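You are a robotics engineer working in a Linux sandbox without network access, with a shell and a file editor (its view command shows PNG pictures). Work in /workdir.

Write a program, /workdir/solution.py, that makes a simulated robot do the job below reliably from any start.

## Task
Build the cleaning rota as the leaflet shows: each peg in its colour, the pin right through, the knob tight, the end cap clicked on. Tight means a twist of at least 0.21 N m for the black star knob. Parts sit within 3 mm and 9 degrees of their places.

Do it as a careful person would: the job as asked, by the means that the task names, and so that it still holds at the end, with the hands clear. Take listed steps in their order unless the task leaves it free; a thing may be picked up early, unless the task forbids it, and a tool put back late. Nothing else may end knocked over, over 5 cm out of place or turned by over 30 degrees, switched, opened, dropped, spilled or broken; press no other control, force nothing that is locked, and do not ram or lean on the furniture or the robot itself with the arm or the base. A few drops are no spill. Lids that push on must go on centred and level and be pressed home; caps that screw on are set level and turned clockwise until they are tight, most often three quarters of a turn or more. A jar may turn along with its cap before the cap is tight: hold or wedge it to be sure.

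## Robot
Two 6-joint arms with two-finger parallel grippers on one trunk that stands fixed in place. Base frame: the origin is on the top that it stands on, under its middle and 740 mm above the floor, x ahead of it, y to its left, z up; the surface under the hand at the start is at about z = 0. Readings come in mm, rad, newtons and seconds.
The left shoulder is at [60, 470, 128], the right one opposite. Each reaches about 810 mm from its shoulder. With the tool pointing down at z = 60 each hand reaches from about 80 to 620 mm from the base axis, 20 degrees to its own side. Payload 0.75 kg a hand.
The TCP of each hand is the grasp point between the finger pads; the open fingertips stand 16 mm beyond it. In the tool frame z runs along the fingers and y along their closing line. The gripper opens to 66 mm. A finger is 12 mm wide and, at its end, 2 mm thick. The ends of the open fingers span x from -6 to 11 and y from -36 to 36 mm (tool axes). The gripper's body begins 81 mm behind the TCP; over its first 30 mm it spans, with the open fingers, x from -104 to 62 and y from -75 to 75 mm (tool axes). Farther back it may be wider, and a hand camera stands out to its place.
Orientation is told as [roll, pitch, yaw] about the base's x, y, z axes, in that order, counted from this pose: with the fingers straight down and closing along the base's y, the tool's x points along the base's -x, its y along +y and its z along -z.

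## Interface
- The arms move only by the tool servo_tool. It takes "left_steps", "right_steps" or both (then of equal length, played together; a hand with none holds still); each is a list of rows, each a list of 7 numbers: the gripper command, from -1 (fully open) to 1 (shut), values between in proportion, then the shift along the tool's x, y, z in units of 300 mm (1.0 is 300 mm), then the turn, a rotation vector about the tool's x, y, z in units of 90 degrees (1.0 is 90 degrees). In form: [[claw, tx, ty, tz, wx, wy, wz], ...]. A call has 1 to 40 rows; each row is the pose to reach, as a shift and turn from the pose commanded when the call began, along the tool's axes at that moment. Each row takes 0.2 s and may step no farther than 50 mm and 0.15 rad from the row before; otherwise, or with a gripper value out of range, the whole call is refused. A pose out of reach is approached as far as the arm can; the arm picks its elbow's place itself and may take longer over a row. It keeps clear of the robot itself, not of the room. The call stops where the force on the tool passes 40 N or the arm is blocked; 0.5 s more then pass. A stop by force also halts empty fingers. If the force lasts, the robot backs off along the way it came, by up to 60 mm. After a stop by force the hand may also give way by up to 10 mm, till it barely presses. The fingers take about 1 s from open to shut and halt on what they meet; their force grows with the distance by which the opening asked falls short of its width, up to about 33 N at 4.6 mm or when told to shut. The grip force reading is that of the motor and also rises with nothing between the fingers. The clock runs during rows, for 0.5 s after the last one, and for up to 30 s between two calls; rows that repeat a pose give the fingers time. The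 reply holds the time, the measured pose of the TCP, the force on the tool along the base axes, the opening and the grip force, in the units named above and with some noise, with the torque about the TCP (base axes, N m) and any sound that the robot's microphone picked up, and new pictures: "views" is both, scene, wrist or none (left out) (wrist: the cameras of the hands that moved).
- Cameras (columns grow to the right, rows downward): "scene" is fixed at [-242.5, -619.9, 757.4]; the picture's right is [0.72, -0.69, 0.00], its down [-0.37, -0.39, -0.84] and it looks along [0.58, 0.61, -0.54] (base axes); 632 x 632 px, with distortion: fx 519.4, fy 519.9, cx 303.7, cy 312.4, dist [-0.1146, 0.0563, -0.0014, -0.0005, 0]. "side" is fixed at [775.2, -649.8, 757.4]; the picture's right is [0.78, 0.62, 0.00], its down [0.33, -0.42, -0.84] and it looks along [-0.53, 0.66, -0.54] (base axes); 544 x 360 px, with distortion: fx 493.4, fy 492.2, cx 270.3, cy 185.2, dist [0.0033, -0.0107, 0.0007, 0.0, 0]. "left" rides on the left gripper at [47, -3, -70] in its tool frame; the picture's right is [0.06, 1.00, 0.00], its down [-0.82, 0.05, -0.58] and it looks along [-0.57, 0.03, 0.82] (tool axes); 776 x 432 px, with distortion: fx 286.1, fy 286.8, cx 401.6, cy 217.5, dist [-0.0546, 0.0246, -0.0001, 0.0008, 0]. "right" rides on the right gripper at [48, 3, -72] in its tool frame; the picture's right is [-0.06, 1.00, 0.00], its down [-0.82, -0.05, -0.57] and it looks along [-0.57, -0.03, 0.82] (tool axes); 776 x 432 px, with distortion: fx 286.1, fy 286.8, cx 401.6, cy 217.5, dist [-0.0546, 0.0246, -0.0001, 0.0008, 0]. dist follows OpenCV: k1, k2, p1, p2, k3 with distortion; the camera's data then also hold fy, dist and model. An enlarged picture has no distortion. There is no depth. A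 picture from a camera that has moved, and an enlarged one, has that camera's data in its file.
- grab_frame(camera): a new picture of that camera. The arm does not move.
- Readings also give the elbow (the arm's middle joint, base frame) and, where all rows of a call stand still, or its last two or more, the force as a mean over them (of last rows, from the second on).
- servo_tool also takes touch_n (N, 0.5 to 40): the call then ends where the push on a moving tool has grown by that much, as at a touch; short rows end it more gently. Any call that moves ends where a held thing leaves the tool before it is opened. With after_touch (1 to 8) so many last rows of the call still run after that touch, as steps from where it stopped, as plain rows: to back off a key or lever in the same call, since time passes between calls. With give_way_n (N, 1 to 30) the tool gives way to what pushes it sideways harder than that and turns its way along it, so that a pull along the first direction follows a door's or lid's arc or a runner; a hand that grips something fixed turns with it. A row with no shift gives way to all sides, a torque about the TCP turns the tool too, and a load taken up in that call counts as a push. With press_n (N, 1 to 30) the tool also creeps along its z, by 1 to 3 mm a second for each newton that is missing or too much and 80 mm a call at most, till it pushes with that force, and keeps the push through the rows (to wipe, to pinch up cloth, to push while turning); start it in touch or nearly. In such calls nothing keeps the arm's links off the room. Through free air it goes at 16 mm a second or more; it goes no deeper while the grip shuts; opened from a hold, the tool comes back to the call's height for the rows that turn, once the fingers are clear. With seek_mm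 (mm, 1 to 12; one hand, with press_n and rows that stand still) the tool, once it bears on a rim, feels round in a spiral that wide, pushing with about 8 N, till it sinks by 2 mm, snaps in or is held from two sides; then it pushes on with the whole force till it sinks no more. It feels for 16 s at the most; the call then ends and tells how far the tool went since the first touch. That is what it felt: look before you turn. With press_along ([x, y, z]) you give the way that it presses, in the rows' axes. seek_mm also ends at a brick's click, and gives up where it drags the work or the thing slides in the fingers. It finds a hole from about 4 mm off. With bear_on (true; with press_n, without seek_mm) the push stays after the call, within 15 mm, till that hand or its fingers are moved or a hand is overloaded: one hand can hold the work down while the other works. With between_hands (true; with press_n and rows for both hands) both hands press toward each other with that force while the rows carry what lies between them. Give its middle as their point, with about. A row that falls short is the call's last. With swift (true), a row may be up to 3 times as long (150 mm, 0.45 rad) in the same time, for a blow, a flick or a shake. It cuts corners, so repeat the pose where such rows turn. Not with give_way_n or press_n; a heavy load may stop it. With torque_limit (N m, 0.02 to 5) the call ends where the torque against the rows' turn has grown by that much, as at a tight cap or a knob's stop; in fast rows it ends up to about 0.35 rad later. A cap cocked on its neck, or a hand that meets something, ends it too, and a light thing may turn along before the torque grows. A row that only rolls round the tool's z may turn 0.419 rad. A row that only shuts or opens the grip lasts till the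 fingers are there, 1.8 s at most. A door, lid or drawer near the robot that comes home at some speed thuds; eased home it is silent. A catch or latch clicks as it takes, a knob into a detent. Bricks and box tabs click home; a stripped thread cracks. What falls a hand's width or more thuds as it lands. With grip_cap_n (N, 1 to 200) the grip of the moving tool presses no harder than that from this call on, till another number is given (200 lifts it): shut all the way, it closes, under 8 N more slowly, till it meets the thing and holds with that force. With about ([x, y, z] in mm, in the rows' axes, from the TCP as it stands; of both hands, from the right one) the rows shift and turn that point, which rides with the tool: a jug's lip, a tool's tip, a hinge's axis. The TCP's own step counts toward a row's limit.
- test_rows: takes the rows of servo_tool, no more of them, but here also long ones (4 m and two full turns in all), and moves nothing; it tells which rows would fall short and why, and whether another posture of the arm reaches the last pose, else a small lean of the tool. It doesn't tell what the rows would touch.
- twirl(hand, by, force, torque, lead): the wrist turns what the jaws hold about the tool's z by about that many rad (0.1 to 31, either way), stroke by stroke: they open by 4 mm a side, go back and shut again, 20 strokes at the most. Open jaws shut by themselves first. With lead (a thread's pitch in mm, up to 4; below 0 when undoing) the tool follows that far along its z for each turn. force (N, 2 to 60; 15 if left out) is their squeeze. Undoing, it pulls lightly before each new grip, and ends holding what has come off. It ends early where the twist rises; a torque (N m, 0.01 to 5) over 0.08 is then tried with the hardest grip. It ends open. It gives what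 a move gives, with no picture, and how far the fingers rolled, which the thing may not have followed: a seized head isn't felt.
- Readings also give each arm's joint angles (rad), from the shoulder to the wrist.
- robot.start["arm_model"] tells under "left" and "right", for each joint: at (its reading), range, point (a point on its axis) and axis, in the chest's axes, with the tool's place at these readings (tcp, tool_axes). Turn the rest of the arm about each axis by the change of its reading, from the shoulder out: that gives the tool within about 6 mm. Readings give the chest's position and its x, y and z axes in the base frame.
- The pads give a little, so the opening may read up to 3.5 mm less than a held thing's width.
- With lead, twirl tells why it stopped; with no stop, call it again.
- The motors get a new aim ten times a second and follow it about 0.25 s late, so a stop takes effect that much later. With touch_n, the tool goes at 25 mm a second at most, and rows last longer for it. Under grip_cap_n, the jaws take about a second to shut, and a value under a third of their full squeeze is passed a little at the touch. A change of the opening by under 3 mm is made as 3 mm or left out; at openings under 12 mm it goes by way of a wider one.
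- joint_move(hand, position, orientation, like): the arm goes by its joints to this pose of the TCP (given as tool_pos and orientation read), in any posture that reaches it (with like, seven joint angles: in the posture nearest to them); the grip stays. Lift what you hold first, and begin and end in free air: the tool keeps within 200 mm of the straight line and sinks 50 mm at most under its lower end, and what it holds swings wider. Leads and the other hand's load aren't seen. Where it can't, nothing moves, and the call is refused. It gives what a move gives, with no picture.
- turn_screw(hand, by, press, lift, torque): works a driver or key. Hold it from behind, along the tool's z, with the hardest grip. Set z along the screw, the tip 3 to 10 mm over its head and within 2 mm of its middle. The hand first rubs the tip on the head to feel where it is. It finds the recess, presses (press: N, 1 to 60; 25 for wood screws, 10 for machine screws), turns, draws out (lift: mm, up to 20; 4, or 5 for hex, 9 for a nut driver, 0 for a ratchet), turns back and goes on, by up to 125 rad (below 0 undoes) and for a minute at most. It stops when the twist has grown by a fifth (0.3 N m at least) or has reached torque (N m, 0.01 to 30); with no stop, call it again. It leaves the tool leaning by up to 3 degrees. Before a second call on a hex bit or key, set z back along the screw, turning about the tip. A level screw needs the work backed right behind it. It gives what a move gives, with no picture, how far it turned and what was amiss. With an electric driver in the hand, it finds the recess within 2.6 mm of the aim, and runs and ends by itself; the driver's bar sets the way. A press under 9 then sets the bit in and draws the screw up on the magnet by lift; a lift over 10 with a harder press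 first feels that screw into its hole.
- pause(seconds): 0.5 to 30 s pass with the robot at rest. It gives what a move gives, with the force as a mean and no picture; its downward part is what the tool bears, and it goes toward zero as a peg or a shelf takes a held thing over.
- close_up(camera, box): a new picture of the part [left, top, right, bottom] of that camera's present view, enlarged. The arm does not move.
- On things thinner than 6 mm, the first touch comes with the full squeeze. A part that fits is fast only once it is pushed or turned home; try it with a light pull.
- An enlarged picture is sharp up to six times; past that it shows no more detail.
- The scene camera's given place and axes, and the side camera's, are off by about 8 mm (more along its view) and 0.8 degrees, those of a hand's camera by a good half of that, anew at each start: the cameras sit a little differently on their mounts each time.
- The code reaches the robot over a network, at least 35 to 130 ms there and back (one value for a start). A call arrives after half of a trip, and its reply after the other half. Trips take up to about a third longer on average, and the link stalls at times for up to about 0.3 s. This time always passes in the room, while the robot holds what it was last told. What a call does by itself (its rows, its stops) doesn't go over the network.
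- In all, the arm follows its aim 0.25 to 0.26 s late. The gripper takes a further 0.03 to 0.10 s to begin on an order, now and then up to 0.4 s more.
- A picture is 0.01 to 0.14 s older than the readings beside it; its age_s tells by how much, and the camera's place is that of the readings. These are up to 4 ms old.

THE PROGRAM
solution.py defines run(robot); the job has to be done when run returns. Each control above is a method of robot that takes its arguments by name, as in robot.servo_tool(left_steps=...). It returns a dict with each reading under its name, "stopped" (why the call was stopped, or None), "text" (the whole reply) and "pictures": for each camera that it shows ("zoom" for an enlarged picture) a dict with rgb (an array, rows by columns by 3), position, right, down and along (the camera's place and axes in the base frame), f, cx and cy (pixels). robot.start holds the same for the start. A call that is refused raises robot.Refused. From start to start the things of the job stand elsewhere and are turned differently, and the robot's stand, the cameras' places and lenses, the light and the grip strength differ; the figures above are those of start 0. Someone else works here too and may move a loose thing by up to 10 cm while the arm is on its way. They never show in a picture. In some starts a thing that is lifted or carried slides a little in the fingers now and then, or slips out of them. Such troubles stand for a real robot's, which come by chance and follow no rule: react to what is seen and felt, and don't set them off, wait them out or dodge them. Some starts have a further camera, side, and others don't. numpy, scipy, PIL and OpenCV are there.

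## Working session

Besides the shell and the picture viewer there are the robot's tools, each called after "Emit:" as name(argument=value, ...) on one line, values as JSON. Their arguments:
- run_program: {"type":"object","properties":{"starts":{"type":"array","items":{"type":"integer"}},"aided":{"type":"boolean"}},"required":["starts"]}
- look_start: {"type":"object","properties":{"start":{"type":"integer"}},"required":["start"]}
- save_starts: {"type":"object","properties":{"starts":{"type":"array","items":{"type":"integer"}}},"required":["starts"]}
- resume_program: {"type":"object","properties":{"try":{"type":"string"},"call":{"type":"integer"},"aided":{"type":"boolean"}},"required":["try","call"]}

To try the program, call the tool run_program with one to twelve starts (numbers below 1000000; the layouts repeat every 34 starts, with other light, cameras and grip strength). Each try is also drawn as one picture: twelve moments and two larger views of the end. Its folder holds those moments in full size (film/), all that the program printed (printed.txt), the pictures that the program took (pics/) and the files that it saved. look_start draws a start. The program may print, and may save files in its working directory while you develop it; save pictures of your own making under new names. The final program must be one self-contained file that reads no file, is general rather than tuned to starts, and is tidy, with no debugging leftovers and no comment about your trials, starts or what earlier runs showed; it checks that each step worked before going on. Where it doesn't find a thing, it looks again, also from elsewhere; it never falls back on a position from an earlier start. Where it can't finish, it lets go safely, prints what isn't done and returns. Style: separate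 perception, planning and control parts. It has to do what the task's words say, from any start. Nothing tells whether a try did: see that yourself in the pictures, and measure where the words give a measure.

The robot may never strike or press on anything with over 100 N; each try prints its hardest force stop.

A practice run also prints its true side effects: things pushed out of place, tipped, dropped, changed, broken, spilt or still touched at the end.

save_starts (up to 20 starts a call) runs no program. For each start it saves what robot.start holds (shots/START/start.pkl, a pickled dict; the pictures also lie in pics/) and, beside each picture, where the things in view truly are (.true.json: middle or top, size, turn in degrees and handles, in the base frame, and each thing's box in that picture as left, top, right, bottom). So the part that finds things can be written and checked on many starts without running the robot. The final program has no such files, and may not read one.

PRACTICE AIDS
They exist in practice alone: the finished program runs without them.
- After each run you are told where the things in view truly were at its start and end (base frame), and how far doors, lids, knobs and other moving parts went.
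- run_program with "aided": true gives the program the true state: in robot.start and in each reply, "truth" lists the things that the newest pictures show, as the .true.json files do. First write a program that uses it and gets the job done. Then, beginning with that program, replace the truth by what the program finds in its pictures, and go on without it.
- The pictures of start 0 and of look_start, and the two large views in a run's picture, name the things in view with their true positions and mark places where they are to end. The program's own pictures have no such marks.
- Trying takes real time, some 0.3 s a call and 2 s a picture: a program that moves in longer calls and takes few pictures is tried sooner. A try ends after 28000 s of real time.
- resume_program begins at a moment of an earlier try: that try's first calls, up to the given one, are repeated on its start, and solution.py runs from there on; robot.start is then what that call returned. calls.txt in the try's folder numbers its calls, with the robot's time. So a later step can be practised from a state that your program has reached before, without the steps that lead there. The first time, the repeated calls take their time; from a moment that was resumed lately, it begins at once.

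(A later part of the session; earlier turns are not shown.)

```bash
cd /workdir && cat src/80_build.py
```

```text
# ======================================================================================
# Control: the job
# ======================================================================================

class Builder:
    """Works through the leaflet with one arm at a time."""

    def __init__(self, robot):
        self.arms = [Arm(robot, side) for side in STATIONS]
        self.hands = [arm.hand for arm in self.arms]
        self.scene = Scene(make_parts(), [arm.chain.shoulder for arm in self.arms])
        self.arm, self.held, self.load, self.span = self.arms[0], None, None, 0.0
        self.surveys, self.calibrated = 0, False

    # ---- moving about

    def use(self, hand):
        if hand is not self.arm.hand:
            self.go(PARKED)
            self.arm = self.arms[self.hands.index(hand)]

    def body(self, opening, load=None):
        return Body(self.arm.hand, opening, self.scene.obstacles(), load)

    def go(self, goal):
        """Takes the arm round the obstacles to a posture, or to a pose of its tool."""
        arm = self.arm
        body = self.body(max(arm.opening, arm.asked_opening), self.load)
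        route = body.route(arm.angles, goal if goal.ndim == 1 else arm.hand.solve(goal))
        if route is None:
            raise Setback("there is no free way")
        arm.travel(route)

    def back_off(self):
        """Lifts the hand out of whatever it is at, and off the post if it is near."""
        arm, board = self.arm, self.scene.board.place
        tip = apply(arm.tool, PAD)
        by_post = board is not None and length((tip - board[:3, 3])[:2]) < 90
        rise = (POST_TOP + 35 if by_post else 55) - tip[2]
        if rise > 0:
            arm.slide(rise * UP)

    # ---- looking

    def tour(self, postures):
        """Views from those of the postures that the arm can get to."""
        views, self.arm.asked_opening = [], Arm.WIDE
        for posture in postures:
            with contextlib.suppress(Setback):
                self.go(posture)
                views.append(self.arm.look())
        return views

    def survey(self):
        """Looks over the table with both hands, each time from slightly different places."""
        views, swing = [], (0, 3, -3)[self.surveys % 3]
        self.surveys += 1
        for arm in self.arms[::-1]:
            self.use(arm.hand)
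            views += self.tour(station(arm.chain, bearing + swing, *rest) for bearing, *rest in STATIONS[arm.side])
            arm.hand.table = table_colour([view for view in views if view.hand is arm.hand])
        TRACE("SURVEY", len(views))  # DEV
        if not self.calibrated:
            calibrate(self.hands, views)
            self.scene.find_board(Votes(views))
            calibrate(self.hands, views, self.scene.board.place)
            self.calibrated = True
        votes = Votes(views)
        self.scene.find_board(votes)
        if any(part.built for part in self.scene.parts):
            self.inspect()
        self.scene.take_stock(votes)
        TRACE("found", *["%s %.2f" % (p.name[:3], p.score if p.place is not None else -1) for p in self.scene.parts if not p.built])  # DEV

    def over_post(self, height, roll):
        """Chooses the arm nearest to the post, and gives its posture that points down on it."""
        spot = apply(self.scene.board.place, height * UP)
        self.use(min(self.hands, key=lambda hand: length(hand.chain.shoulder - spot)))
        return above(self.arm.hand, spot, roll)

    def inspect(self):
        """Looks at the rota from three sides. Returns the parts that are no longer in their places."""
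        views = self.tour([self.over_post(170, roll) for roll in (-2.0, 0, 2.0)])
        if not views or not self.scene.track(self.scene.board, views):
            raise Setback("the board is not where it was")
        return self.scene.review(views)

    def verify(self, part):
        """Makes sure that a part is in its place and no peg is gone: at a glance, or else from three sides."""
        scene, views = self.scene, [self.arm.look()]
        if part.is_peg:
            scene.track(scene.named["disc"], views)
        plain = scene.confirm(part, views) and not any(scene.is_missed(peg, views) for peg in scene.parts if peg.done)
        if not plain and self.inspect():
            raise Setback("it is not in its place, or has jolted others out of theirs")

    def sight(self, thing, view, close_up=None):
        """Makes sure of the place of the board or of a built part."""
        screens = [Thing(self.load.shape, view.tool @ self.load.place)] if self.load else []
        if not self.scene.track(thing, [view], screens=screens, close_up=close_up):
            raise Setback(f"the {thing.name} is not where it was")

    def check_load(self, view, close_up=None):
        """Measures how the load sits in the fingers. Returns False if it has slid."""
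        if not self.grips():
            raise Setback("it has slipped in the fingers")
        return track_load(self.load, view, close_up)

    # ---- taking and putting down

    def grips(self):
        return -4 < self.arm.opening - self.span < 2

    def take(self, part, transfer):
        arm, grip = self.arm, transfer.grip
        self.span, arm.asked_opening = transfer.width, transfer.opening
        self.go(shifted(part.place @ grip, 45 * UP))
        least = (0.4 if part.shape is PIN else 0.33) * 0.75 ** part.doubts(part.middle)
        if not self.scene.track(part, [arm.look()], least):
            part.refuted += (part.middle,)
            raise Setback("it is not where it was")
        tool = part.place @ grip
        arm.travel(arm.hand.solve(shifted(tool, np.outer([28, 20], UP))))
        for height in (12, 5, 0.3):
            miss = arm.approach(PAD, apply(tool, PAD) + height * UP)
        if miss[2] < -0.8:
            arm.approach(PAD, apply(tool, PAD))
        arm.set_fingers(0)
        held = inverse(arm.tool) @ part.place
        TRACE("  shut", arm.opening, apply(held, apply(grip, PAD)) - PAD, miss)  # DEV
        if not self.grips():
            arm.set_fingers(transfer.opening)
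            raise Setback("the fingers missed it")
        held[1, 3] -= apply(held, apply(grip, PAD))[1]
        self.held, self.load, part.place, part.handled = part, Thing(part.shape, held), None, True
        arm.slide(35 * UP)
        self.check_load(arm.look())

    def carry(self, places, drop, rise):
        """Brings the load above the handiest of some places, and returns that place."""
        place = handiest(self.held, self.load.place, places, self.body(self.span + FINGER_ROOM), drop, rise)
        if place is None:
            raise Setback("it cannot be set down as it is held")
        self.go(shifted(place, rise * UP) @ inverse(self.load.place))
        return place

    def level(self, place, *heights):
        """Turns the load as it is to be at a place, and comes down through some heights above it."""
        self.arm.travel(self.arm.hand.solve(shifted(place, np.outer(heights, UP)) @ inverse(self.load.place)))

    def release(self, place, rise=45):
        self.arm.set_fingers(self.arm.opening + FINGER_ROOM + 1.5)
        self.held.place, self.held, self.load = place, None, None
        self.arm.slide(rise * UP, step=20)

    def put_down(self, places):
        part, place = self.held, self.carry(places, 0, 25)
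        track_load(self.load, self.arm.look())
        self.level(place, 22, 16)
        for height in (9, 3, -0.3):
            if self.arm.approach(self.load.place[:3, 3], place[:3, 3] + height * UP)[2] < -10:
                self.scene.clutter.append(Thing(part.shape, place))
                raise Setback("something lies where it was to be put")
        self.release(place)
        if not self.scene.track(part, [self.arm.look()]):
            raise Setback("it did not stay where it was put")

    def free_hand(self):
        """Gets the hand clear, and puts what it still holds on the table."""
        if not self.held and self.arm.asked_opening < self.arm.opening - 3:
            self.arm.set_fingers(self.arm.opening + FINGER_ROOM + 5)
        for way in (self.put_aside, self.put_aside, self.let_go):
            self.back_off()
            if not self.held or self.arm.opening < 2:
                self.held = self.load = None
                return
            with contextlib.suppress(*TROUBLES):
                way()
        if self.held:
            raise Setback("the hand cannot be freed")

    def put_aside(self):
        places = rests(self.held, self.hands, self.scene.obstacles())
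        if not places or handiest(self.held, self.load.place, places, self.body(self.span + FINGER_ROOM), 0, 25) is None:
            places = rests_as_held(self.load, self.hands, self.scene.obstacles())
        self.put_down(places)

    def let_go(self):
        """Lowers the load onto whatever is under it, and leaves it there."""
        depths = np.arange(1.0, 300, 2)
        body = self.body(self.span + FINGER_ROOM, self.load)
        angles = self.arm.hand.solve(shifted(self.arm.tool, np.outer(-depths, UP)))
        free = body.reaches(angles) & (np.minimum(*body.gap(np.nan_to_num(angles))) > 2)
        self.arm.slide(-depths[free.argmin()] * UP)
        self.release(None)

    # ---- fitting

    def line_up(self, closely):
        """Measures the load and what it goes into, from the same view. Returns False if the load has slid."""
        part, view = self.held, self.arm.look()
        close_up = self.arm.close_up(view, apply(view.tool, self.load.middle)) if closely else None
        if not self.check_load(view, close_up):
            return False
        for name in dict.fromkeys(("board", *part.guides)):
            self.sight(self.scene.named[name], view, close_up if name == "disc" else None)
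        return True

    def steer(self, height, aside=0.0):
        """Brings the load's foot to its lane at some height. Returns what is left to go."""
        part, lane = self.held, shifted(self.scene.lane(self.held, height), aside)
        if part.is_peg or height > part.entry - 4:
            self.arm.glide(lane @ inverse(self.load.place), self.load.place[:3, 3])
        else:
            self.arm.approach(self.load.place[:3, 3], lane[:3, 3])
        miss = (lane - self.arm.tool @ self.load.place)[:3, 3]
        TRACE("  down", height, "%.2f %.2f %.2f" % tuple(miss), self.arm.push)  # DEV
        return miss

    def load_height(self):
        """How far the load is above its built place."""
        return (self.arm.tool @ self.load.place - self.scene.goal(self.held, self.held.host))[2, 3]

    def poise(self, part, aside):
        """Brings the load to just above where it begins to engage. Returns whether it is centred there."""
        if not self.line_up(closely=False):
            return False
        for height in (12, 9, 6):
            self.steer(part.entry + height)
        if not self.line_up(closely=part.shape is not DISC):
            return False
        misses = (length(self.steer(part.entry + height, aside)[:2]) for height in (3.5, 1.8, 0.9, 0.3))
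        return any(miss < 0.6 for miss in itertools.islice(misses, 1, None))

    def lower(self, part, aside):
        """Lowers the load along its lane. Returns False if it is held up. A peg goes in small
        steps, so as not to rub on its hole, since a jolt of the loose disc throws the others out."""
        def held_up():
            return self.load_height() > height + 2 or self.arm.push > free + 14

        free, step = self.arm.push, 2 if part.is_peg else 7
        heights = np.linspace(part.entry - 5.5, part.drop, int((part.entry - 5.5 - part.drop) / step) + 2)
        for height in (part.entry - 1, part.entry - 3, *heights):
            self.steer(height, aside)
            if held_up() and not part.is_peg:
                self.arm.slide(-3 * UP)
                TRACE("  more", self.load_height(), self.arm.push)  # DEV
            if held_up():
                return self.load_height() < part.drop + (9 if part.shape is PIN else 1.5 if part.shape is PLATE else 3)
        return True

    def insert(self, part):
        arm, scene = self.arm, self.scene
        spun = self.carry(scene.goal(part), part.drop, part.entry + 16)
        self.load.place = self.load.place @ inverse(spun) @ scene.goal(part)
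        for attempt in range(8):
            aside = rot(2, 2.4 * attempt)[0] * (attempt > 2)
            if self.poise(part, aside) and self.lower(part, aside):
                break
            arm.slide((part.entry + 18 - self.load_height()) * UP)
            self.level(scene.lane(part, part.entry), 24, 16)
        else:
            raise Setback("it does not go in")
        self.release(scene.goal(part, part.host), max(45, part.entry - part.drop + 15))
        part.built = True
        self.verify(part)

    def twist(self, angle, limit):
        """Takes a new grip on the knob and turns it clockwise. Returns whether the twist reached the limit."""
        arm, knob = self.arm, self.scene.named["knob"]
        if lobes := (arm.angles[5] + ROLL_REACH + 0.15) // LOBE:
            arm.roll(-lobes * LOBE)
        self.sight(self.scene.board, arm.look())
        for height in (7.5, 5.5, 3.5):
            target = apply(self.scene.goal(knob), height * UP)
            arm.approach(FINGER_END, target)
        arm.set_fingers(0)
        angle = min(angle, ROLL_REACH - arm.angles[5])
        stopped = arm.opening > 21 and arm.roll(angle, THREAD * angle, torque_limit=limit)
        TRACE("  twist", angle, stopped, arm.angles[5] + ROLL_REACH, "%.2f" % arm.reply[arm.side + "_ft_torque"][2], arm.opening, target - apply(arm.tool, FINGER_END), np.array(arm.reply[arm.side + "_ft_force"]), truth("knob"), truth("board"))  # DEV
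        arm.ease()
        arm.set_fingers(knob.width + 16)
        arm.slide(8 * UP, FINGER_END)
        return stopped

    def tighten(self, knob):
        """Runs the knob down its thread, pulls it up hard, and tests that it then bears more than the twist asked."""
        posture = self.over_post(POST_TOP + 35, -ROLL_REACH)
        self.arm.asked_opening = knob.width + 16
        self.go(posture)
        for _ in range(14):
            if self.twist(2 * ROLL_REACH, 0.12):
                self.twist(0.6, TIGHT + 0.11)
                if self.twist(0.5, TIGHT + 0.02):
                    break
        else:
            raise Setback("it does not get tight")
        self.check_down(knob)

    def press(self, part):
        """Presses a part home with the shut fingertips, till it clicks or bears a hard push."""
        posture = self.over_post(POST_TOP + 45, 0)
        arm = self.arm
        arm.asked_opening = 0
        self.go(posture)
        self.sight(self.scene.board, arm.look())
        for height in (30, 12, 6, 2):
            arm.approach(FINGER_TIP, apply(part.place, part.shape.height * UP) + height * UP)
        for _ in range(24):
            if "snap" in arm.sounds or arm.push > 33:
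                break
            arm.slide(-1.5 * UP, FINGER_TIP)
            TRACE("  press", apply(arm.tool, FINGER_TIP) - apply(self.scene.goal(part), part.shape.height * UP), np.array(arm.reply[arm.side + "_ft_force"]))  # DEV
        else:
            raise Setback("the fingertips did not meet it")
        arm.ease()
        self.check_down(part)

    def check_down(self, part):
        self.arm.slide(40 * UP)
        self.arm.set_fingers(part.width + 16)
        part.place = self.scene.goal(part)
        self.verify(part)
        if self.scene.rise(part, part.place) > 2.5:
            raise Setback("it is not right down")

    # ---- the whole job

    def install(self, part):
        for _ in range(7):
            if part.built:
                break
            if part.place is None:
                raise Setback("it is not to be seen")
            transfer = plan_transfer(part, self.scene.goal(part), self.hands, self.scene.obstacles(part))
            if transfer is None:
                part.refuted += (part.middle,) * (not part.doubts(part.middle))
                raise Setback("the fingers cannot get at it")
            self.use(transfer.hand)
            TRACE(part.name.upper(), self.arm.side, np.degrees(np.arctan2(transfer.grip[2, 0], -transfer.grip[2, 2])), transfer.cost, "relay" * (transfer.rest is not None), STATE(self))  # DEV
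            self.take(part, transfer)
            self.arm.sounds = ""
            if transfer.rest is None:
                self.insert(part)
            else:
                self.put_down(transfer.rest)
        else:
            raise Setback("no grip on it suits its place")
        if part.shape is KNOB:
            self.tighten(part)
        if part.shape is CAP or part.shape is PIN and self.scene.rise(part, part.place) > 2.5:
            self.press(part)
        part.done = True

    def next_part(self):
        """The first part that is not done. The pegs go in so that the disc stays balanced; a troublesome one waits."""
        todo = [part for part in self.scene.parts if not part.done]
        if todo and todo[0].is_peg:
            weight = LOCK / 2 + sum(part.goal for part in self.scene.parts if part.is_peg and part.done)
            return min((part for part in todo if part.is_peg),
                       key=lambda part: (part.setbacks > 1, length((weight + part.goal)[:2])))
        return todo[0] if todo else None

    def build(self):
        """After every setback, frees the hand and takes stock of the table anew."""
        for _ in range(ROUNDS):
            part = self.scene.board
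            try:
                self.free_hand()
                self.survey()
                while part := self.next_part():
                    self.install(part)
                    upcoming = self.next_part()
                    if (upcoming is None or part.is_peg and not upcoming.is_peg) and self.inspect():
                        raise Setback("not everything has stayed in its place")
                return
            except TROUBLES as setback:
                print(f"{part.name}: {setback}")
                TRACE("SETBACK", part.name, setback, "" if isinstance(setback, Setback) else "CRASH " + _tb.format_exc())  # DEV
                part.setbacks += 1
                if part.setbacks > GIVE_UP:
                    return

    def finish(self):
        for step in (self.free_hand, lambda: self.go(PARKED)):
            with contextlib.suppress(*TROUBLES):
                step()
        undone = [part.name for part in self.scene.parts if not part.done]
        print("Not done: " + ", ".join(undone) if undone else "The rota is built.")


def run(robot):
    builder = Builder(robot)
    RESUME(builder)  # DEV
    builder.build()
    builder.finish()
```

```bash
cd /workdir && cat src/00_head.py src/10_geometry.py src/70_arm.py
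```

```text
"""Builds the cleaning rota as its leaflet shows."""

import contextlib
import copy  # DEV
import dataclasses
import functools
import itertools

import cv2
import numpy as np
from scipy import ndimage
from scipy.spatial import ConvexHull, cKDTree
from scipy.spatial.transform import Rotation


class Setback(Exception):
    """A step did not go as it should."""


# A picture that shows too little can also make a computation fail.
TROUBLES = (Setback, ArithmeticError, IndexError, ValueError, cv2.error)


# ======================================================================================
# Geometry and kinematics (lengths in mm, angles in rad, poses as 4 x 4 matrices)
# ======================================================================================

UP = np.array([0.0, 0.0, 1.0])
TOOL_DOWN = np.diag([-1.0, 1.0, -1.0])


def unit(v):
    v = np.asarray(v, float)
    return v / np.maximum(length(v)[..., None], 1e-12)


def length(v):
    return np.sqrt(np.einsum("...i,...i", v, v))


def wrap(angle):
    return (angle + np.pi) % (2 * np.pi) - np.pi


def heading(v):
    return np.arctan2(v[..., 1], v[..., 0])


def rot(axis, angle):
    """Rotation matrices about a coordinate axis (0, 1 or 2)."""
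    angle = np.asarray(angle, float)
    i, j = (axis + 1) % 3, (axis + 2) % 3
    m = np.zeros(angle.shape + (3, 3))
    m[..., axis, axis] = 1
    m[..., i, i] = m[..., j, j] = np.cos(angle)
    m[..., j, i] = np.sin(angle)
    m[..., i, j] = -m[..., j, i]
    return m


def rot_of(vector):
    return cv2.Rodrigues(np.asarray(vector, float))[0]


def vector_of(rotation):
    return Rotation.from_matrix(rotation).as_rotvec()


def angle_of(cosine):
    return np.arccos(np.clip(cosine, -1, 1))


def pose(position=(0, 0, 0), rotation=np.eye(3)):
    position, rotation = np.asarray(position, float), np.asarray(rotation, float)
    m = np.zeros(np.broadcast_shapes(position.shape[:-1], rotation.shape[:-2]) + (4, 4))
    m[..., :3, :3], m[..., :3, 3], m[..., 3, 3] = rotation, position, 1
    return m


def inverse(p):
    back = np.swapaxes(p[..., :3, :3], -1, -2)
    return pose(-(back @ p[..., :3, 3:])[..., 0], back)


def trued(p):
    """The pose without the rounding errors that pile up in products."""
    return pose(p[:3, 3], rot_of(vector_of(p[:3, :3])))


def apply(p, points):
    return np.asarray(points, float) @ p[:3, :3].T + p[:3, 3]


def shifted(p, shift):
    return pose(p[..., :3, 3] + shift, p[..., :3, :3])


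def turned(p, rotation, about):
    """Pose p after a rotation about a point, both given in p's parent frame."""
    return pose(about - rotation @ about, rotation) @ p


class Chain:
    """Closed-form kinematics of one arm: waist, shoulder, elbow and a spherical wrist."""

    JOINTS = [0, 1, 3, 4, 5, 6]

    def __init__(self, model, chest):
        at, limits, point, axis = (np.array(model[key])[self.JOINTS]
                                   for key in ("at", "range", "point", "axis"))
        upper, fore, hand = point[2] - point[1], point[4] - point[2], model["tcp"] - point[4]
        self.sign = np.sign([axis[0, 2], 1, 1, axis[3] @ fore, 1, axis[5] @ hand])
        self.low, self.high = np.sort(limits * self.sign[:, None]).T
        self.shoulder = point[1] + np.round(chest)
        self.upper, self.fore, self.hand = length(upper), length(fore), length(hand)
        self.bend = np.arctan2(upper @ np.cross(axis[1], UP), upper[2]) - at[1]

    def skeleton(self, q):
        """Elbow, wrist, the six joint axes and the tool's pose."""
        q = np.moveaxis(np.asarray(q, float), -1, 0)
        waist = rot(2, q[0])
        elbow = self.shoulder + self.upper * (waist @ rot(1, q[1] + self.bend))[..., 2]
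        fore = waist @ rot(1, q[1] + q[2] - np.pi / 2) @ rot(0, q[3])
        wrist = elbow + self.fore * fore[..., 0]
        tool = fore @ rot(1, q[4] + np.pi / 2) @ rot(2, q[5])
        axes = np.stack([waist[..., 2], waist[..., 1], waist[..., 1],
                         fore[..., 0], fore[..., 1], tool[..., 2]], -2)
        return elbow, wrist, axes, pose(wrist + self.hand * tool[..., 2], tool)

    def forward(self, q):
        return self.skeleton(q)[3]

    def stretch(self, q):
        """The distance from shoulder to wrist, as a share of the greatest."""
        return abs(self.upper + self.fore * np.exp(1j * (q[..., 2] - self.bend))) / (self.upper + self.fore)

    def jacobian(self, q, point=(0, 0, 0)):
        """Shift of a point of the tool (rows 0-2) and turn of the tool (rows 3-5) per joint."""
        elbow, wrist, axes, tool = self.skeleton(q)
        pivots = np.array([self.shoulder, self.shoulder, elbow, wrist, wrist, wrist])
        return np.vstack([np.cross(axes, apply(tool, point) - pivots).T, axes.T])

    def load(self, q):
        """Rough torque of the arm's own weight about each joint, in N m."""
        elbow, wrist, axes, tool = self.skeleton(q)
        hand = wrist + 100 * tool[..., :3, 2] - 15 * tool[..., :3, 0]
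        at_wrist = 0.96 * (hand - wrist)
        at_elbow = at_wrist + 1.42 * (wrist - elbow)
        at_shoulder = at_elbow + 2.25 * (elbow - self.shoulder)
        moments = np.stack([at_shoulder] * 2 + [at_elbow] + [at_wrist] * 3, -2)
        return 9.81e-3 * (np.cross(moments, -UP) * axes).sum(-1)

    def solve(self, tool):
        """Joint angles with the elbow up and the wrist bent forward; NaN where out of reach."""
        reach = tool[..., :3, 3] - self.hand * tool[..., :3, 2] - self.shoulder
        far = length(reach)
        with np.errstate(invalid="ignore"):
            lift = np.arccos((self.upper ** 2 + far ** 2 - self.fore ** 2) / (2 * self.upper * far))
            drop = np.arccos((self.fore ** 2 + far ** 2 - self.upper ** 2) / (2 * self.fore * far))
        waist, slope = heading(reach), np.arccos(reach[..., 2] / far)
        fore = rot(2, waist) @ rot(1, slope + drop - np.pi / 2)
        m = np.swapaxes(fore, -1, -2) @ tool[..., :3, :3]
        shoulder = slope - lift - self.bend
        return np.stack([waist, shoulder, slope + drop - shoulder,
                         np.arctan2(m[..., 1, 2], -m[..., 2, 2]),
                         angle_of(m[..., 0, 2]),
                         np.arctan2(m[..., 0, 1], -m[..., 0, 0])], -1)

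    def read(self, angles, position, orientation):
        """Joint angles, sharpened with the tool's pose, which is reported more finely."""
        q = np.array(angles)[self.JOINTS] * self.sign
        tool = self.forward(q)
        rotation = Rotation.from_euler("xyz", orientation).as_matrix() @ TOOL_DOWN
        miss = np.r_[position - tool[:3, 3], vector_of(rotation @ tool[:3, :3].T), np.zeros(6)]
        noise = np.repeat([0.12, 7e-4, 6e-4, 6e-4], 3)
        rows = np.vstack([self.jacobian(q), np.eye(6)]) / noise[:, None]
        return q + np.linalg.lstsq(rows, miss / noise, rcond=None)[0]




# ======================================================================================
# Control: one arm
# ======================================================================================

def reachable(angles):
    if not np.isfinite(angles).all():
        raise Setback("the pose is out of reach")
    return np.asarray(angles)


class Arm:
    """Drives one arm. Each joint sags under its load and trails its aim by a band of friction; the arm
    keeps track of where in that band each joint stands (slack) and aims past the goal accordingly."""

    WIDE = 66.0

    def __init__(self, robot, side):
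        self.robot, self.side, self.sounds = robot, side, ""
        self.chain = Chain(robot.start["arm_model"][side], robot.start["chest position"])
        self.note(robot.start)
        picture = robot.start["pictures"][side]
        axes = Rotation.from_matrix(np.c_[picture["right"], picture["down"], picture["along"]])
        camera = pose(picture["position"], axes.as_matrix())
        self.hand = HandModel(self.chain, inverse(self.chain.forward(self.angles)) @ camera)
        self.aim, self.slack, self.asked_opening = self.aim_for(self.angles), np.zeros(6), self.WIDE
        self.lack, self.glides = np.zeros(6), 0

    def note(self, reply):
        self.reply = reply  # DEV
        self.opening, self.push = reply[self.side + "_width"], reply[self.side + "_ft_force"][2]
        self.sounds += str(reply.get("heard") or "")
        self.angles = self.chain.read(*(reply[f"{self.side}_{key}"]
                                        for key in ("joint angles", "tool_pos", "orientation")))

    @property
    def tool(self):
        return self.hand.tool(self.angles)

    def band(self, angles):
        by_load = np.array([0, 1.4, 1.3, 0, 1.15, 0]) * abs(self.chain.load(angles))
        return 1e-3 * (np.array([2.2, 2, 1.85, 2.5, 2.9, 2.3]) + by_load)

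    def aim_for(self, angles, slack=0.0):
        """What to aim at so that the joints come to rest at these angles."""
        return angles - 1e-3 * np.array([0, 2.4, 1.8, 3, 6, 0]) * self.chain.load(angles) + slack * self.band(angles)

    def rows(self, aims):
        steps = inverse(self.chain.forward(self.aim)) @ self.chain.forward(np.array(aims))
        claw = np.full(len(aims), 1 - 2 * min(self.asked_opening / self.WIDE, 1))
        return np.c_[claw, steps[:, :3, 3] / 300, vector_of(steps[:, :3, :3]) / (np.pi / 2)].round(7).tolist()

    def send(self, control, aims, **arguments):
        """Gives the robot an order that leads through these aims. Returns whether a torque limit ended it."""
        try:
            reply = control(**arguments)
        except self.robot.Refused as refusal:
            raise Setback(refusal) from refusal
        self.note(reply)
        if stop := reply["stopped"] or "the arm fell short" * ("out of reach" in reply["text"]):
            TRACE("STOP", stop)  # DEV
            self.aim, self.slack = self.aim_for(self.angles), np.zeros(6)
            if "torque_limit" in arguments and "torque" in stop:
                return True
            raise Setback(stop)
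        for aim in aims:
            self.aim, self.slack = aim, np.clip(self.slack + (aim - self.aim) / self.band(aim), -1, 1)
        return False

    def play(self, aims, **options):
        """Sends the arm through these joint aims, one to a row. Returns whether a torque limit ended it."""
        batches = np.split(reachable(aims), range(20, len(aims), 20))
        return any(self.send(self.robot.servo_tool, batch, **{self.side + "_steps": self.rows(batch)}, **options)
                   for batch in batches)

    def glide(self, tool, point):
        """One short step down, made by the joints, which ends more exactly than a row. An order that
        turns the tool scatters more, so the later steps only bring one point of the tool to its place.
        From step to step, the arm learns what its aims lack."""
        def eased(new, old):
            return new if turns else shifted(old, apply(new, point) - apply(old, point))

        def outcome():
            pull = self.chain.solve(order) - self.lack - self.aim_for(self.angles)
            return self.angles + pull - np.clip(pull, -band, band)

        turns = self.glides < 3 or length(vector_of(tool[:3, :3] @ self.tool[:3, :3].T)) > 0.02
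        goal, ahead = reachable(self.hand.solve(shifted(eased(tool, self.tool), np.outer([0, -20], UP))))
        slack, band = np.clip((ahead - self.angles) / 1.2e-3, -1, 1), self.band(goal)
        order = eased(self.chain.forward(self.aim_for(goal, slack) + self.lack), self.chain.forward(self.aim))
        for _ in range(2):
            order = shifted(order, 0.7 * (apply(tool, point) - apply(self.hand.tool(outcome()), point)))
        aim, expected, like = reachable(self.chain.solve(order)), outcome(), np.zeros(7)
        like[Chain.JOINTS] = aim * self.chain.sign
        self.send(self.robot.joint_move, [aim], hand=self.side, position=order[:3, 3].tolist(), like=like.tolist(),
                  orientation=Rotation.from_matrix(order[:3, :3] @ TOOL_DOWN).as_euler("xyz").tolist())
        self.glides += 1
        self.lack += (expected - self.angles) / min(self.glides, 8)

    def look(self):
        reply = self.robot.servo_tool(**{self.side + "_steps": self.rows([self.aim])}, views="wrist")
        self.note(reply)
        return View(reply["pictures"][self.side], self.hand, self.angles, self.opening)

    def close_up(self, view, point):
        """An enlarged view of what the latest view shows round a point."""
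        half = view.size // 6
        middle = view.project(point).clip(half, view.size - half).astype(int)
        left, top, right, bottom = box = np.r_[middle - half, middle + half].tolist()
        picture = self.robot.close_up(camera=self.side, box=box)["pictures"]["zoom"]
        enlarged = View(picture, self.hand, self.angles, self.opening)
        enlarged.exposure = enlarged.rgb.mean() / view.rgb[top:bottom, left:right].mean()
        return enlarged

    def set_fingers(self, opening):
        self.asked_opening = opening
        self.play([self.aim] * 2)

    def ease(self):
        """Stops pressing on whatever the hand touches."""
        self.play([self.aim_for(self.angles)] * 2)
        self.slack = np.zeros(6)

    def roll(self, angle, sink=0.0, **options):
        """Turns the last joint, while the tool sinks by so much."""
        change = np.linalg.solve(self.chain.jacobian(self.angles), [0, 0, -sink, 0, 0, 0]) + [0, 0, 0, 0, 0, angle]
        return self.play(self.aim + np.outer(np.linspace(0.05, 1, 20), change), **options)

    def travel(self, route):
        """Follows straight lines between joint waypoints through free air, easing in and out."""
        path = [self.angles]
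        for goal in reachable(route):
            tools = self.chain.forward(np.linspace(path[-1], goal, 11))
            steps = inverse(tools[:-1]) @ tools[1:]
            count = 10 * max(length(steps[:, :3, 3]).max() / 34, length(vector_of(steps[:, :3, :3])).max() / 0.105)
            path += list(np.linspace(path[-1], goal, int(count) + 2)[1:])
        path = [(2 * path[0] + path[1]) / 3, *path[1:-1], (path[-2] + 3 * path[-1]) / 4, path[-1], path[-1]]
        last, way, slack, aims = self.angles, np.zeros(6), self.slack, []
        for angles in path:
            moves = abs(angles - last) > 1e-3
            way, last = np.where(moves, np.sign(angles - last), way), np.where(moves, angles, last)
            slack = np.clip(slack + way, -1, 1)
            aims.append(self.aim_for(last, slack))
        self.play(aims)
        self.aim, self.lack, self.glides = self.aim_for(self.angles, self.slack), np.zeros(6), 0

    def straight(self, shift, point, count):
        """Poses to aim at, none of them turned, that move a point of the tool in equal steps."""
        angles, slack, goals = self.angles, self.slack, [self.chain.forward(self.aim)]
        for _ in range(count):
            band, jacobian = self.band(angles), self.chain.jacobian(angles, point)
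            per_mm, order = np.linalg.inv(jacobian)[:, :3], np.zeros(3)
            for _ in range(40):
                pull = slack * band + per_mm @ order
                moved = pull - np.clip(pull, -band, band)
                order += 0.7 * (self.hand.as_read(shift) / count - jacobian[:3] @ moved)
            angles, slack = angles + moved, (pull - moved) / band
            goals.append(shifted(goals[-1], order))
        return goals

    def slide(self, shift, point=PAD, step=12.0):
        """Moves a point of the tool along a straight line, as far as the arm reaches."""
        start, *goals = self.straight(shift, point, int(length(shift) / step) + 1)
        # The motors ignore a row of about a millimetre, so a small one goes by a detour.
        order = (goals[-1] - start)[:3, 3]
        detour = [shifted(start, -1.4 * unit(order))] if length(order) < 1.4 else []
        aims = [aim for aim in self.chain.solve(np.array(detour + goals)) if self.chain.stretch(aim) < 0.997]
        if aims:
            self.play(aims + aims[-1:])

    def approach(self, point, target):
        """Slides a point of the tool slowly to a target. A sideways miss as small as the arm's own
        scatter is corrected only in part. Returns what is left to go."""
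        miss = target - apply(self.tool, point)
        share = 1 - 0.2 / (0.2 + length(miss[:2]) ** 2)
        self.slide(miss * [share, share, 1], point, 4)
        return target - apply(self.tool, point)
```

```bash
cd /workdir && cat src/20_parts.py src/25_kit.py src/40_fit.py
```

```text
# ======================================================================================
# The kit: shapes in their built attitude, with the origin at the foot of the axis
# ======================================================================================

class Solid:
    """A convex piece of a shape. Only painted pieces are looked for in pictures."""

    def __init__(self, corners, paint=None):
        self.hull, self.paint = ConvexHull(corners), paint
        self.corners = self.hull.points[self.hull.vertices]
        self.planes = np.unique(self.hull.equations.round(5), axis=0).T.astype(np.float32)

    def beyond(self, points):
        return points @ self.planes[:3] + self.planes[3]

    def hides(self, eye, points, margin):
        """Whether the piece, grown by the margin, lies between the eye and each point."""
        here, there = self.beyond(points) - margin, self.beyond(eye) - margin
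        crossing = here / (here - there + 1e-9)
        return (np.where(here >= there, crossing, 0).max(1, initial=0)
                < np.where(here < there, crossing, 1).min(1, initial=1))

    def skin(self, spacing):
        """Points all over the surface."""
        points = []
        for face in self.hull.points[self.hull.simplices]:
            a, b, c = np.roll(face, 1 - length(face - np.roll(face, -1, 0)).argmin(), 0)
            side = np.linspace(b, c, int(2 * length(c - b) / spacing) + 2)
            points.append(np.linspace(side, a, int(2 * length(side - a).max() / spacing) + 2).reshape(-1, 3))
        points = np.vstack([self.corners] + points)
        return points[np.unique(points // spacing, axis=0, return_index=True)[1]]


class Shape:
    """Convex pieces, and marks on them: anticlockwise loops, each with the paint inside it."""

    def __init__(self, solids, marks=(), spacing=3.0):
        self.solids, self.marks, self.spacing = solids, list(marks), spacing
        self.corners = np.vstack([solid.corners for solid in solids])
        self.middle = (self.corners.min(0) + self.corners.max(0)) / 2
        self.radius = length(self.corners - self.middle).max()
        self.height = self.corners[:, 2].max()

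    def skin(self):
        return np.vstack([solid.skin(self.spacing) for solid in self.solids])

    def rims(self, place, project, spacing):
        """Points, directions and paints along the marks and round the painted pieces as seen."""
        loops = [(apply(place, loop), paint) for loop, paint in self.marks]
        for solid in self.solids:
            if solid.paint:
                corners = apply(place, solid.corners)
                rim = cv2.convexHull(project(corners).astype(np.float32), None, True, False)
                loops.append((corners[rim[:, 0]], solid.paint))
        found = []
        for loop, paint in loops:
            sides = np.diff(loop, axis=0, append=loop[:1])
            run = np.r_[0, np.cumsum(length(sides))]
            count = int(min(max(run[-1] / spacing, 8), 120))
            share, side = np.modf(np.interp((np.arange(count) + 0.5) / count * run[-1], run, range(len(run))))
            side = side.astype(int)
            found.append((loop[side] + share[:, None] * sides[side], sides[side], [PAINTS.index(paint)] * count))
        return map(np.concatenate, zip(*found))

    def resting(self, tilt):
        """The pose in which the shape rests on level ground, tilted by so many degrees."""
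        rotation = rot(0, np.radians(tilt))
        return pose(-(rotation @ self.middle) * [1, 1, 0] - (self.corners @ rotation[2]).min() * UP, rotation)

    def hides(self, place, eye, points, margin):
        """Whether the shape, at this place, lies between the eye and each point."""
        middle = apply(place, self.middle) - eye
        hidden = middle @ middle - (unit(points - eye) @ middle) ** 2 < (self.radius + 2) ** 2
        if hidden.any():
            eye, points = ((spot - place[:3, 3]) @ place[:3, :3] for spot in (eye, points[hidden]))
            hidden[hidden] = np.any([solid.hides(eye, points, margin) for solid in self.solids], 0)
        return hidden


class Thing:
    def __init__(self, shape, place=np.eye(4)):
        self.shape, self.place = shape, place

    @property
    def middle(self):
        return apply(self.place, self.shape.middle)


def clearance(things, points, limit=60.0):
    """How far each point stays from the nearest of the things, up to a limit; negative inside."""
    flat = points.reshape(-1, 3)
    gaps, low, high = np.full(len(flat), limit), flat.min(0, initial=1e9), flat.max(0, initial=-1e9)
    for thing in things:
        corners = apply(thing.place, thing.shape.corners)
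        first, last = corners.min(0) - limit, corners.max(0) + limit
        if (first < high).all() and (last > low).all():
            near = np.flatnonzero(flat[:, 2] < last[2])
            for axis in (1, 0):
                near = near[abs(flat[near, axis] - (first + last)[axis] / 2) < (last - first)[axis] / 2]
            local = apply(inverse(thing.place), flat[near]).astype(np.float32)
            gaps[near] = np.min([gaps[near]] + [solid.beyond(local).max(1) for solid in thing.shape.solids], 0)
    return gaps.reshape(points.shape[:-1])


def circle(radius, z, at=(0, 0)):
    angles = np.linspace(0, 2 * np.pi, 8 * int(2.5 + radius / 8), endpoint=False)
    return rot(2, angles) @ [radius, 0, 0] + [at[0], at[1], z]


def oblong(x0, x1, y0, y1, z):
    return np.array([[x0, y0, z], [x1, y0, z], [x1, y1, z], [x0, y1, z]], float)


def lathed(profile, paint=None, at=(0, 0)):
    return Solid(np.vstack([circle(radius, z, at) for radius, z in profile]), paint)


def prism(foot, height, paint=None):
    return Solid(np.vstack([foot, foot + height * UP]), paint)


COLOURS = ["red", "orange", "yellow", "green", "blue", "purple", "black", "white"]
BOARD_TOP, DISC_TOP, POST_TOP, RACK_TOP, BLOCK_TOP = 18.0, 12.0, 110.0, 22.0, 30.0
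LOCK = np.array([0.0, -33.0, 0.0])
SLOT = np.array([0.0, 123.0, BOARD_TOP])
SLOT_DEPTH = 10.0
RINGS = rot(2, np.radians(67.5 - 45 * np.arange(8))) @ [58.0, 0.0, 0.0]
RACK_HOLES = np.array([(x, y, 6.0) for x in (-69, -23, 23, 69) for y in (-24, 24)])
ARROW = np.array([[11, 13, 0], [-11, 13, 0], [-11, -40, 0], [0, -62, 0], [11, -40, 0]], float)

BOARD = Shape(
    [prism(oblong(-115, 115, -115, 135, 0), BOARD_TOP), lathed([(4, 18), (4, 108), (3, POST_TOP)]),
     lathed([(8.5, 18), (8.5, 25)], "red", LOCK), prism(oblong(-55, 55, -7.2, 7.2, 0) + SLOT, SLOT_DEPTH)],
    [(oblong(-110, 110, -110, 110, BOARD_TOP), "cream")]
    + [(oblong(75, 106, -0.6, 0.6, BOARD_TOP) @ turn, "ink") for turn in rot(2, np.arange(8) * np.pi / 4)])
DISC = Shape(
    [lathed([(78, 0), (78, DISC_TOP)], "wood"), lathed([(15, DISC_TOP), (15, 28)])],
    [(circle(16, DISC_TOP, at), paint) for at, paint in zip(RINGS, COLOURS)]
    + [(circle(8, DISC_TOP, LOCK), "red"), (circle(4.8, 28), "ink")])
SPACER = Shape([lathed([(16, 0), (16, 8)])], [(circle(16, 8), "white"), (circle(16, 0), None), (circle(5.65, 8), None)])
POINTER = Shape([prism(ARROW, 8, "red")], [(circle(4.9, 8), None), (circle(4.9, 8, LOCK), None)])
PIN = Shape([lathed([(3.2, 0), (4, 1), (4, 43)], "steel"), lathed([(7.85, 57), (5.9, 59)], "steel"),
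             lathed([(7.85, 43), (7.85, 57)], "steel")], [(circle(5.9, 59), None)])
COLLAR = Shape([lathed([(9.5, 0), (9.5, 20)], "black")], [(circle(5.65, 20), None)])
KNOB = Shape([lathed([(9, 0), (9, 5.5)]), lathed([(14.6, 5.5), (14.6, 15)], "black")], [(circle(4.2, 15), "ink")])
CAP = Shape([lathed([(8, 0), (8, 11.4), (5.6, 15.3)], "blue")], [(circle(4.2, 0)[::-1], "ink")])
PLATE = Shape([Solid(np.vstack([oblong(-50 + cut, 50 - cut, -3 + cut, 3 - cut, z)
                                for cut, z in ((0.7, 0), (0, 0.7), (0, 44.3), (0.7, 45))]), "teal")])
PEGS = {paint: Shape([lathed([(4.5, 0), (5.5, 1), (5.5, 16)], "wood"),
                      lathed([(10.5, 16), (10.5, 37), (9, 39)], paint)], [(circle(9, 39), None)])
        for paint in COLOURS}
PEG_HOLE = Shape([lathed([(6.5, 4), (6.5, 16)])], [(circle(6.5, 16), None)])
RACK = Shape([prism(oblong(-90, 90, -45, 45, 0), RACK_TOP, "wood")])
STAND = Shape([prism(oblong(-58, 58, -18, 18, 0), 8, "wood"), prism(oblong(-58, 58, -7.5, 7.5, 8), 10)])
STAND_WITH_PLATE = Shape(STAND.solids + [prism(oblong(-50, 50, -3, 3, 8), 45, "teal")])
BLOCK = Shape([prism(oblong(-25, 25, -20, 20, 0), BLOCK_TOP, "wood")], [(circle(4.6, BLOCK_TOP), "ink")])
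BLOCK_HOLE = Shape([Solid(BLOCK.corners)], BLOCK.marks)

# Sections of a finger, in tool axes: z, lowest and highest x, inner and outer y past half the opening.
FINGER = np.array([[16, -3, 7, 0.5, 2.5], [0, -8, 11.5, 0.5, 8], [-25, -18, 17.5, 2.5, 19],
                   [-36, -23, 20, 3.5, 25], [-45, -28, 28, 4, 29], [-58, -28, 28, 5, 29],
                   [-74, -21, 20, 5, 29]])

PAD = np.array([2.0, 0.0, 11.0])            # between the pads, where small things are held
FINGER_TIP = np.array([2.0, 0.0, 16.0])     # between the middles of the fingers' ends
FINGER_END = np.array([0.0, 0.0, 16.0])     # on the axis of the last joint, level with the fingers' ends


def finger_pieces(opening):
    sections = np.array([[[(x, side * (y + opening / 2), z) for x in (x0, x1) for y in (y0, y1)]
                          for z, x0, x1, y0, y1 in FINGER] for side in (-1, 1)])
    return np.concatenate([sections[:, 1:], sections[:, :-1]], 2).reshape(-1, 8, 3)


SEATS = {"rack": RACK_HOLES, "stand": [8 * UP], "block": [5.5 * UP]}
TIGHT = 0.21            # N m
THREAD = 0.2            # mm that the knob sinks per rad
LOBE = np.pi / 4        # from one grip on the star knob to the next


@dataclasses.dataclass(eq=False)
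class Part(Thing):
    name: str
    shape: Shape
    tilts: tuple = (0,)                 # attitudes that it may be found in, in degrees from upright
    holder: str = None                  # the holder that is made for it
    goal: tuple = (0, 0, 0)             # its built place, on the board
    entry: float = 0.0                  # how far above that place it begins to engage
    drop: float = 0.0                   # how far above that place it is let go
    guides: tuple = ("board",)          # what takes it, and what else it passes through
    width: float = 0.0                  # between the fingers
    hold: tuple = (0, 0, 0)             # the lowest point that the fingertips reach
    lead: float = 0.0                   # how far from there, toward the hand's camera, it is taken
    pitch: int = 30                     # by how many degrees the fingers may point off its axis
    yaws: tuple = ()                    # the closing directions that suit it, unless it is round
    play: tuple = (0.7, 0.7, 1.5, 1.5, 1.5, 1.5)    # how it may shift and turn (degrees) once it is built
    care: float = 0.1                   # how much it matters that the arm moves exactly to fit it
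    match: float = 0.25                 # the least score of a fit that shows it in its built place
    place: np.ndarray = None
    handled: bool = False               # it has been picked up
    built: bool = False                 # it sits on the board
    done: bool = False                  # and is fastened, if it has to be
    setbacks: int = 0
    refuted: tuple = ()                 # spots where a closer look did not show it

    @property
    def postures(self):
        return [self.shape.resting(tilt) for tilt in self.tilts]

    @property
    def is_peg(self):
        return self.holder == "rack"

    @property
    def host(self):
        return self.guides[0]

    @property
    def captive(self):
        """Whether it goes in too deep to be jolted out again."""
        return self.entry > 20

    def doubts(self, spot):
        return sum(length((spot - refuted)[..., :2]) < 12 for refuted in self.refuted)


def make_parts():
    """The parts in the leaflet's order."""
    pegs = [Part(paint + " peg", PEGS[paint], (0, 90, 180), "rack", ring + 22 * UP, entry=16, drop=1.4,
                 guides=("disc",), width=21, hold=21 * UP, pitch=180, care=1) for paint, ring in zip(COLOURS, RINGS)]
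    return [
        Part("spacer", SPACER, goal=18 * UP, entry=92, drop=14, width=32, hold=1.2 * UP, match=0.15),
        Part("disc", DISC, goal=26 * UP, entry=84, drop=1, width=29, hold=14 * UP, pitch=15,
             yaws=tuple(np.arange(22.5, 360, 45)), play=(0.8, 0.8, 0.7, 0.2, 0.2, 2.5), match=0.4),
        Part("pointer", POINTER, goal=54 * UP, entry=56, drop=0.3, width=22, hold=(0, -16, 1.2), yaws=(90, -90),
             play=(0.6, 0.6, 1, 3.5, 1.5, 3.5)),
        Part("pin", PIN, (84.5, 180, 38, 60), "block", LOCK + 19 * UP, entry=43, drop=6,
             guides=("board", "disc", "pointer"), width=16, hold=44.5 * UP, pitch=137),
        *pegs,
        Part("collar", COLLAR, (0, 90), goal=62 * UP, entry=48, drop=4, width=19, hold=4 * UP, pitch=137),
        Part("knob", KNOB, (0, 90), goal=82 * UP, entry=28, drop=8, width=29, hold=2.5 * UP, pitch=60,
             play=(0.5, 0.5, 3, 1, 1, 0)),
        Part("cap", CAP, (0, 90, 180), goal=101.5 * UP, entry=8.5, drop=1.5, width=16, hold=2 * UP, pitch=143),
        Part("plate", PLATE, (0, 90), "stand", SLOT, entry=SLOT_DEPTH, drop=1,
             width=6, hold=27 * UP, lead=14, pitch=45, yaws=(0, 180))]

# ======================================================================================
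# Perception: fitting a shape's edges to views
# ======================================================================================

class Outline:
    """Points along those edges of a shape that a view can show, with their outward normals."""

    def __init__(self, shape, place, view, screens=(), lenient=False):
        spacing = 3 * length(apply(place, shape.middle) - view.eye) / view.focal[0]
        points, tangents, paints = shape.rims(place, view.project, spacing)
        seen = read_at(view.free, view.project(points)) & (view.depth(points) > 30)
        seen[seen] = ~shape.hides(place, view.eye, points[seen], -0.2)
        for thing in screens:
            seen[seen] = ~thing.shape.hides(thing.place, view.eye, points[seen], 1.0)
        self.view, self.points, self.paints, self.share = view, points[seen], paints[seen], seen.mean()
        along = unit(view.project(self.points + 0.1 * unit(tangents[seen])) - view.project(self.points))
        self.normals = along[:, ::-1] * [-1, 1]
        if lenient:
            plain = (np.minimum(*self.sides(view.project(self.points))) < 0.5) | (UNPAINTED[self.paints] > 0)
            self.points, self.paints, self.normals = self.points[plain], self.paints[plain], self.normals[plain]

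    def sides(self, pixels):
        """How like each edge's paint the picture is just inside and just outside of it."""
        return [LIKENESS[self.paints, read_at(self.view.labels, pixels + step * self.normals)] for step in (-2.0, 2.5)]

    def support(self, points):
        """From 0 to 1: how well the picture shows the right edge at each of the moved points."""
        pixels, (nx, ny) = self.view.project(points), self.normals.T
        edge = (read_at(self.view.edges, pixels) * np.c_[nx * nx - ny * ny, 2 * nx * ny]).sum(-1).clip(0) / 127
        return (0.25 + 0.75 * edge) * (0.25 + 0.75 * self.painted(pixels))

    def painted(self, pixels):
        return np.maximum(np.subtract(*self.sides(pixels)), UNPAINTED[self.paints])

    def offsets(self, reach):
        """How far out along its normal each edge shows in the picture, and how surely."""
        steps = np.arange(-reach - 0.5, reach + 0.6, 0.5)
        pixels = self.view.project(self.points) + steps[:, None, None] * self.normals
        across = self.normals[:, ::-1] * [-1, 1]
        profile = np.mean([cv2.remap(self.view.rgb, (pixels + k * across).astype(np.float32), None,
                                     cv2.INTER_CUBIC) for k in (-1, 0, 1)], 0)
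        slope = 2 * ndimage.gaussian_filter1d(profile, 1.3, 0, 1, mode="nearest") / (profile.mean((0, 2))[:, None] + 30)
        strength = length(slope) * (slope.sum(-1) * SHADE[self.paints] >= 0)
        low, peak, high = strength[:-2], strength[1:-1], strength[2:]
        merit = ((peak > low) & (peak >= high)) * peak ** 2 / (peak ** 2 + 0.06 ** 2) \
            * (0.3 + 0.7 * self.painted(pixels[1:-1]))
        best = (merit * np.exp(-(steps[1:-1, None] / reach) ** 2)).argmax(0), np.arange(len(self.points))
        fine = 0.25 * (high - low)[best] / np.maximum((2 * peak - low - high)[best], 1e-6)
        return steps[1:-1][best[0]] + fine.clip(-0.5, 0.5), merit[best]


class Fit:
    """Moves a shape from a guessed place to where it best matches some views. The spread tells
    how far it may shift along, and turn about, the axes of a frame, by default one at its middle.
    A lenient fit leaves out the edges that lie before something of the same colour."""

    def __init__(self, shape, place, views, spread, frame=None, screens=(), lenient=False):
        self.shape, self.guess, self.screens, self.lenient = shape, place, screens, lenient
        self.spread, middle = np.r_[spread[:3], np.radians(spread[3:])], apply(place, shape.middle)
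        self.frame, self.twist = pose(middle) if frame is None else frame, np.zeros(6)
        merits = [view.shows(middle, shape.radius) / length(view.eye - middle) for view in views]
        self.views = [views[k] for k in np.argsort(merits)[-7:]]

    def placed(self, twist):
        twist = twist * self.spread
        move = pose(twist[..., :3], Rotation.from_rotvec(twist[..., 3:]).as_matrix())
        return self.frame @ move @ inverse(self.frame) @ self.guess

    @property
    def place(self):
        return trued(self.placed(self.twist))

    def outlines(self):
        outlines = [Outline(self.shape, self.place, view, self.screens, self.lenient) for view in self.views]
        return [outline for outline in outlines if len(outline.points) > 5]

    def search(self, tries=400):
        chance = np.random.default_rng(0)
        for width in (1.0, 0.4, 0.15):
            twists = self.twist + width * np.vstack([np.zeros(6), chance.normal(size=(tries, 6))])
            moves, total = self.placed(twists) @ inverse(self.place), np.zeros(len(twists))
            for outline in self.outlines():
                total += outline.support(outline.points @ moves[:, :3, :3].transpose(0, 2, 1)
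                                         + moves[:, None, :3, 3]).sum(1)
            self.twist = twists[total.argmax()] * (self.spread > 0)
        return self

    def refine(self, *close_ups):
        self.views = [*self.views, *close_ups]
        for reach in (3.5, 2.5, 2.0):
            moves = self.placed(self.twist + 1e-3 * np.eye(6)) @ inverse(self.place)
            slopes, offsets, merits = [np.zeros((0, 7))], [[]], [[]]
            for outline in self.outlines():
                pixels = outline.view.project(outline.points)
                shifts = [outline.view.project(apply(move, outline.points)) - pixels for move in moves]
                # The last unknown is by how much blur and glare swell all the edges.
                slopes.append(np.c_[1e3 * (shifts * outline.normals).sum(-1).T, np.full(len(pixels), 0.2)])
                offset, merit = outline.offsets(reach)
                offsets.append(offset)
                merits.append(merit)
            slopes, offsets, merits = map(np.concatenate, (slopes, offsets, merits))
            change = np.zeros(7)
            for scale in (reach / 2, reach / 3, 0.6, 0.6):
                weighted = slopes.T * 3 * merits / (1 + ((offsets - slopes @ change) / scale) ** 2) ** 1.5
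                change = np.linalg.solve(weighted @ slopes + np.eye(7), weighted @ offsets - np.r_[self.twist, 0])
            self.twist = self.twist + change[:6]
        outlines = self.outlines()
        self.seen = sum(outline.share for outline in outlines)
        self.score = sum(o.share * o.support(o.points).mean() for o in outlines) / (self.seen + 0.02)
        return self
```

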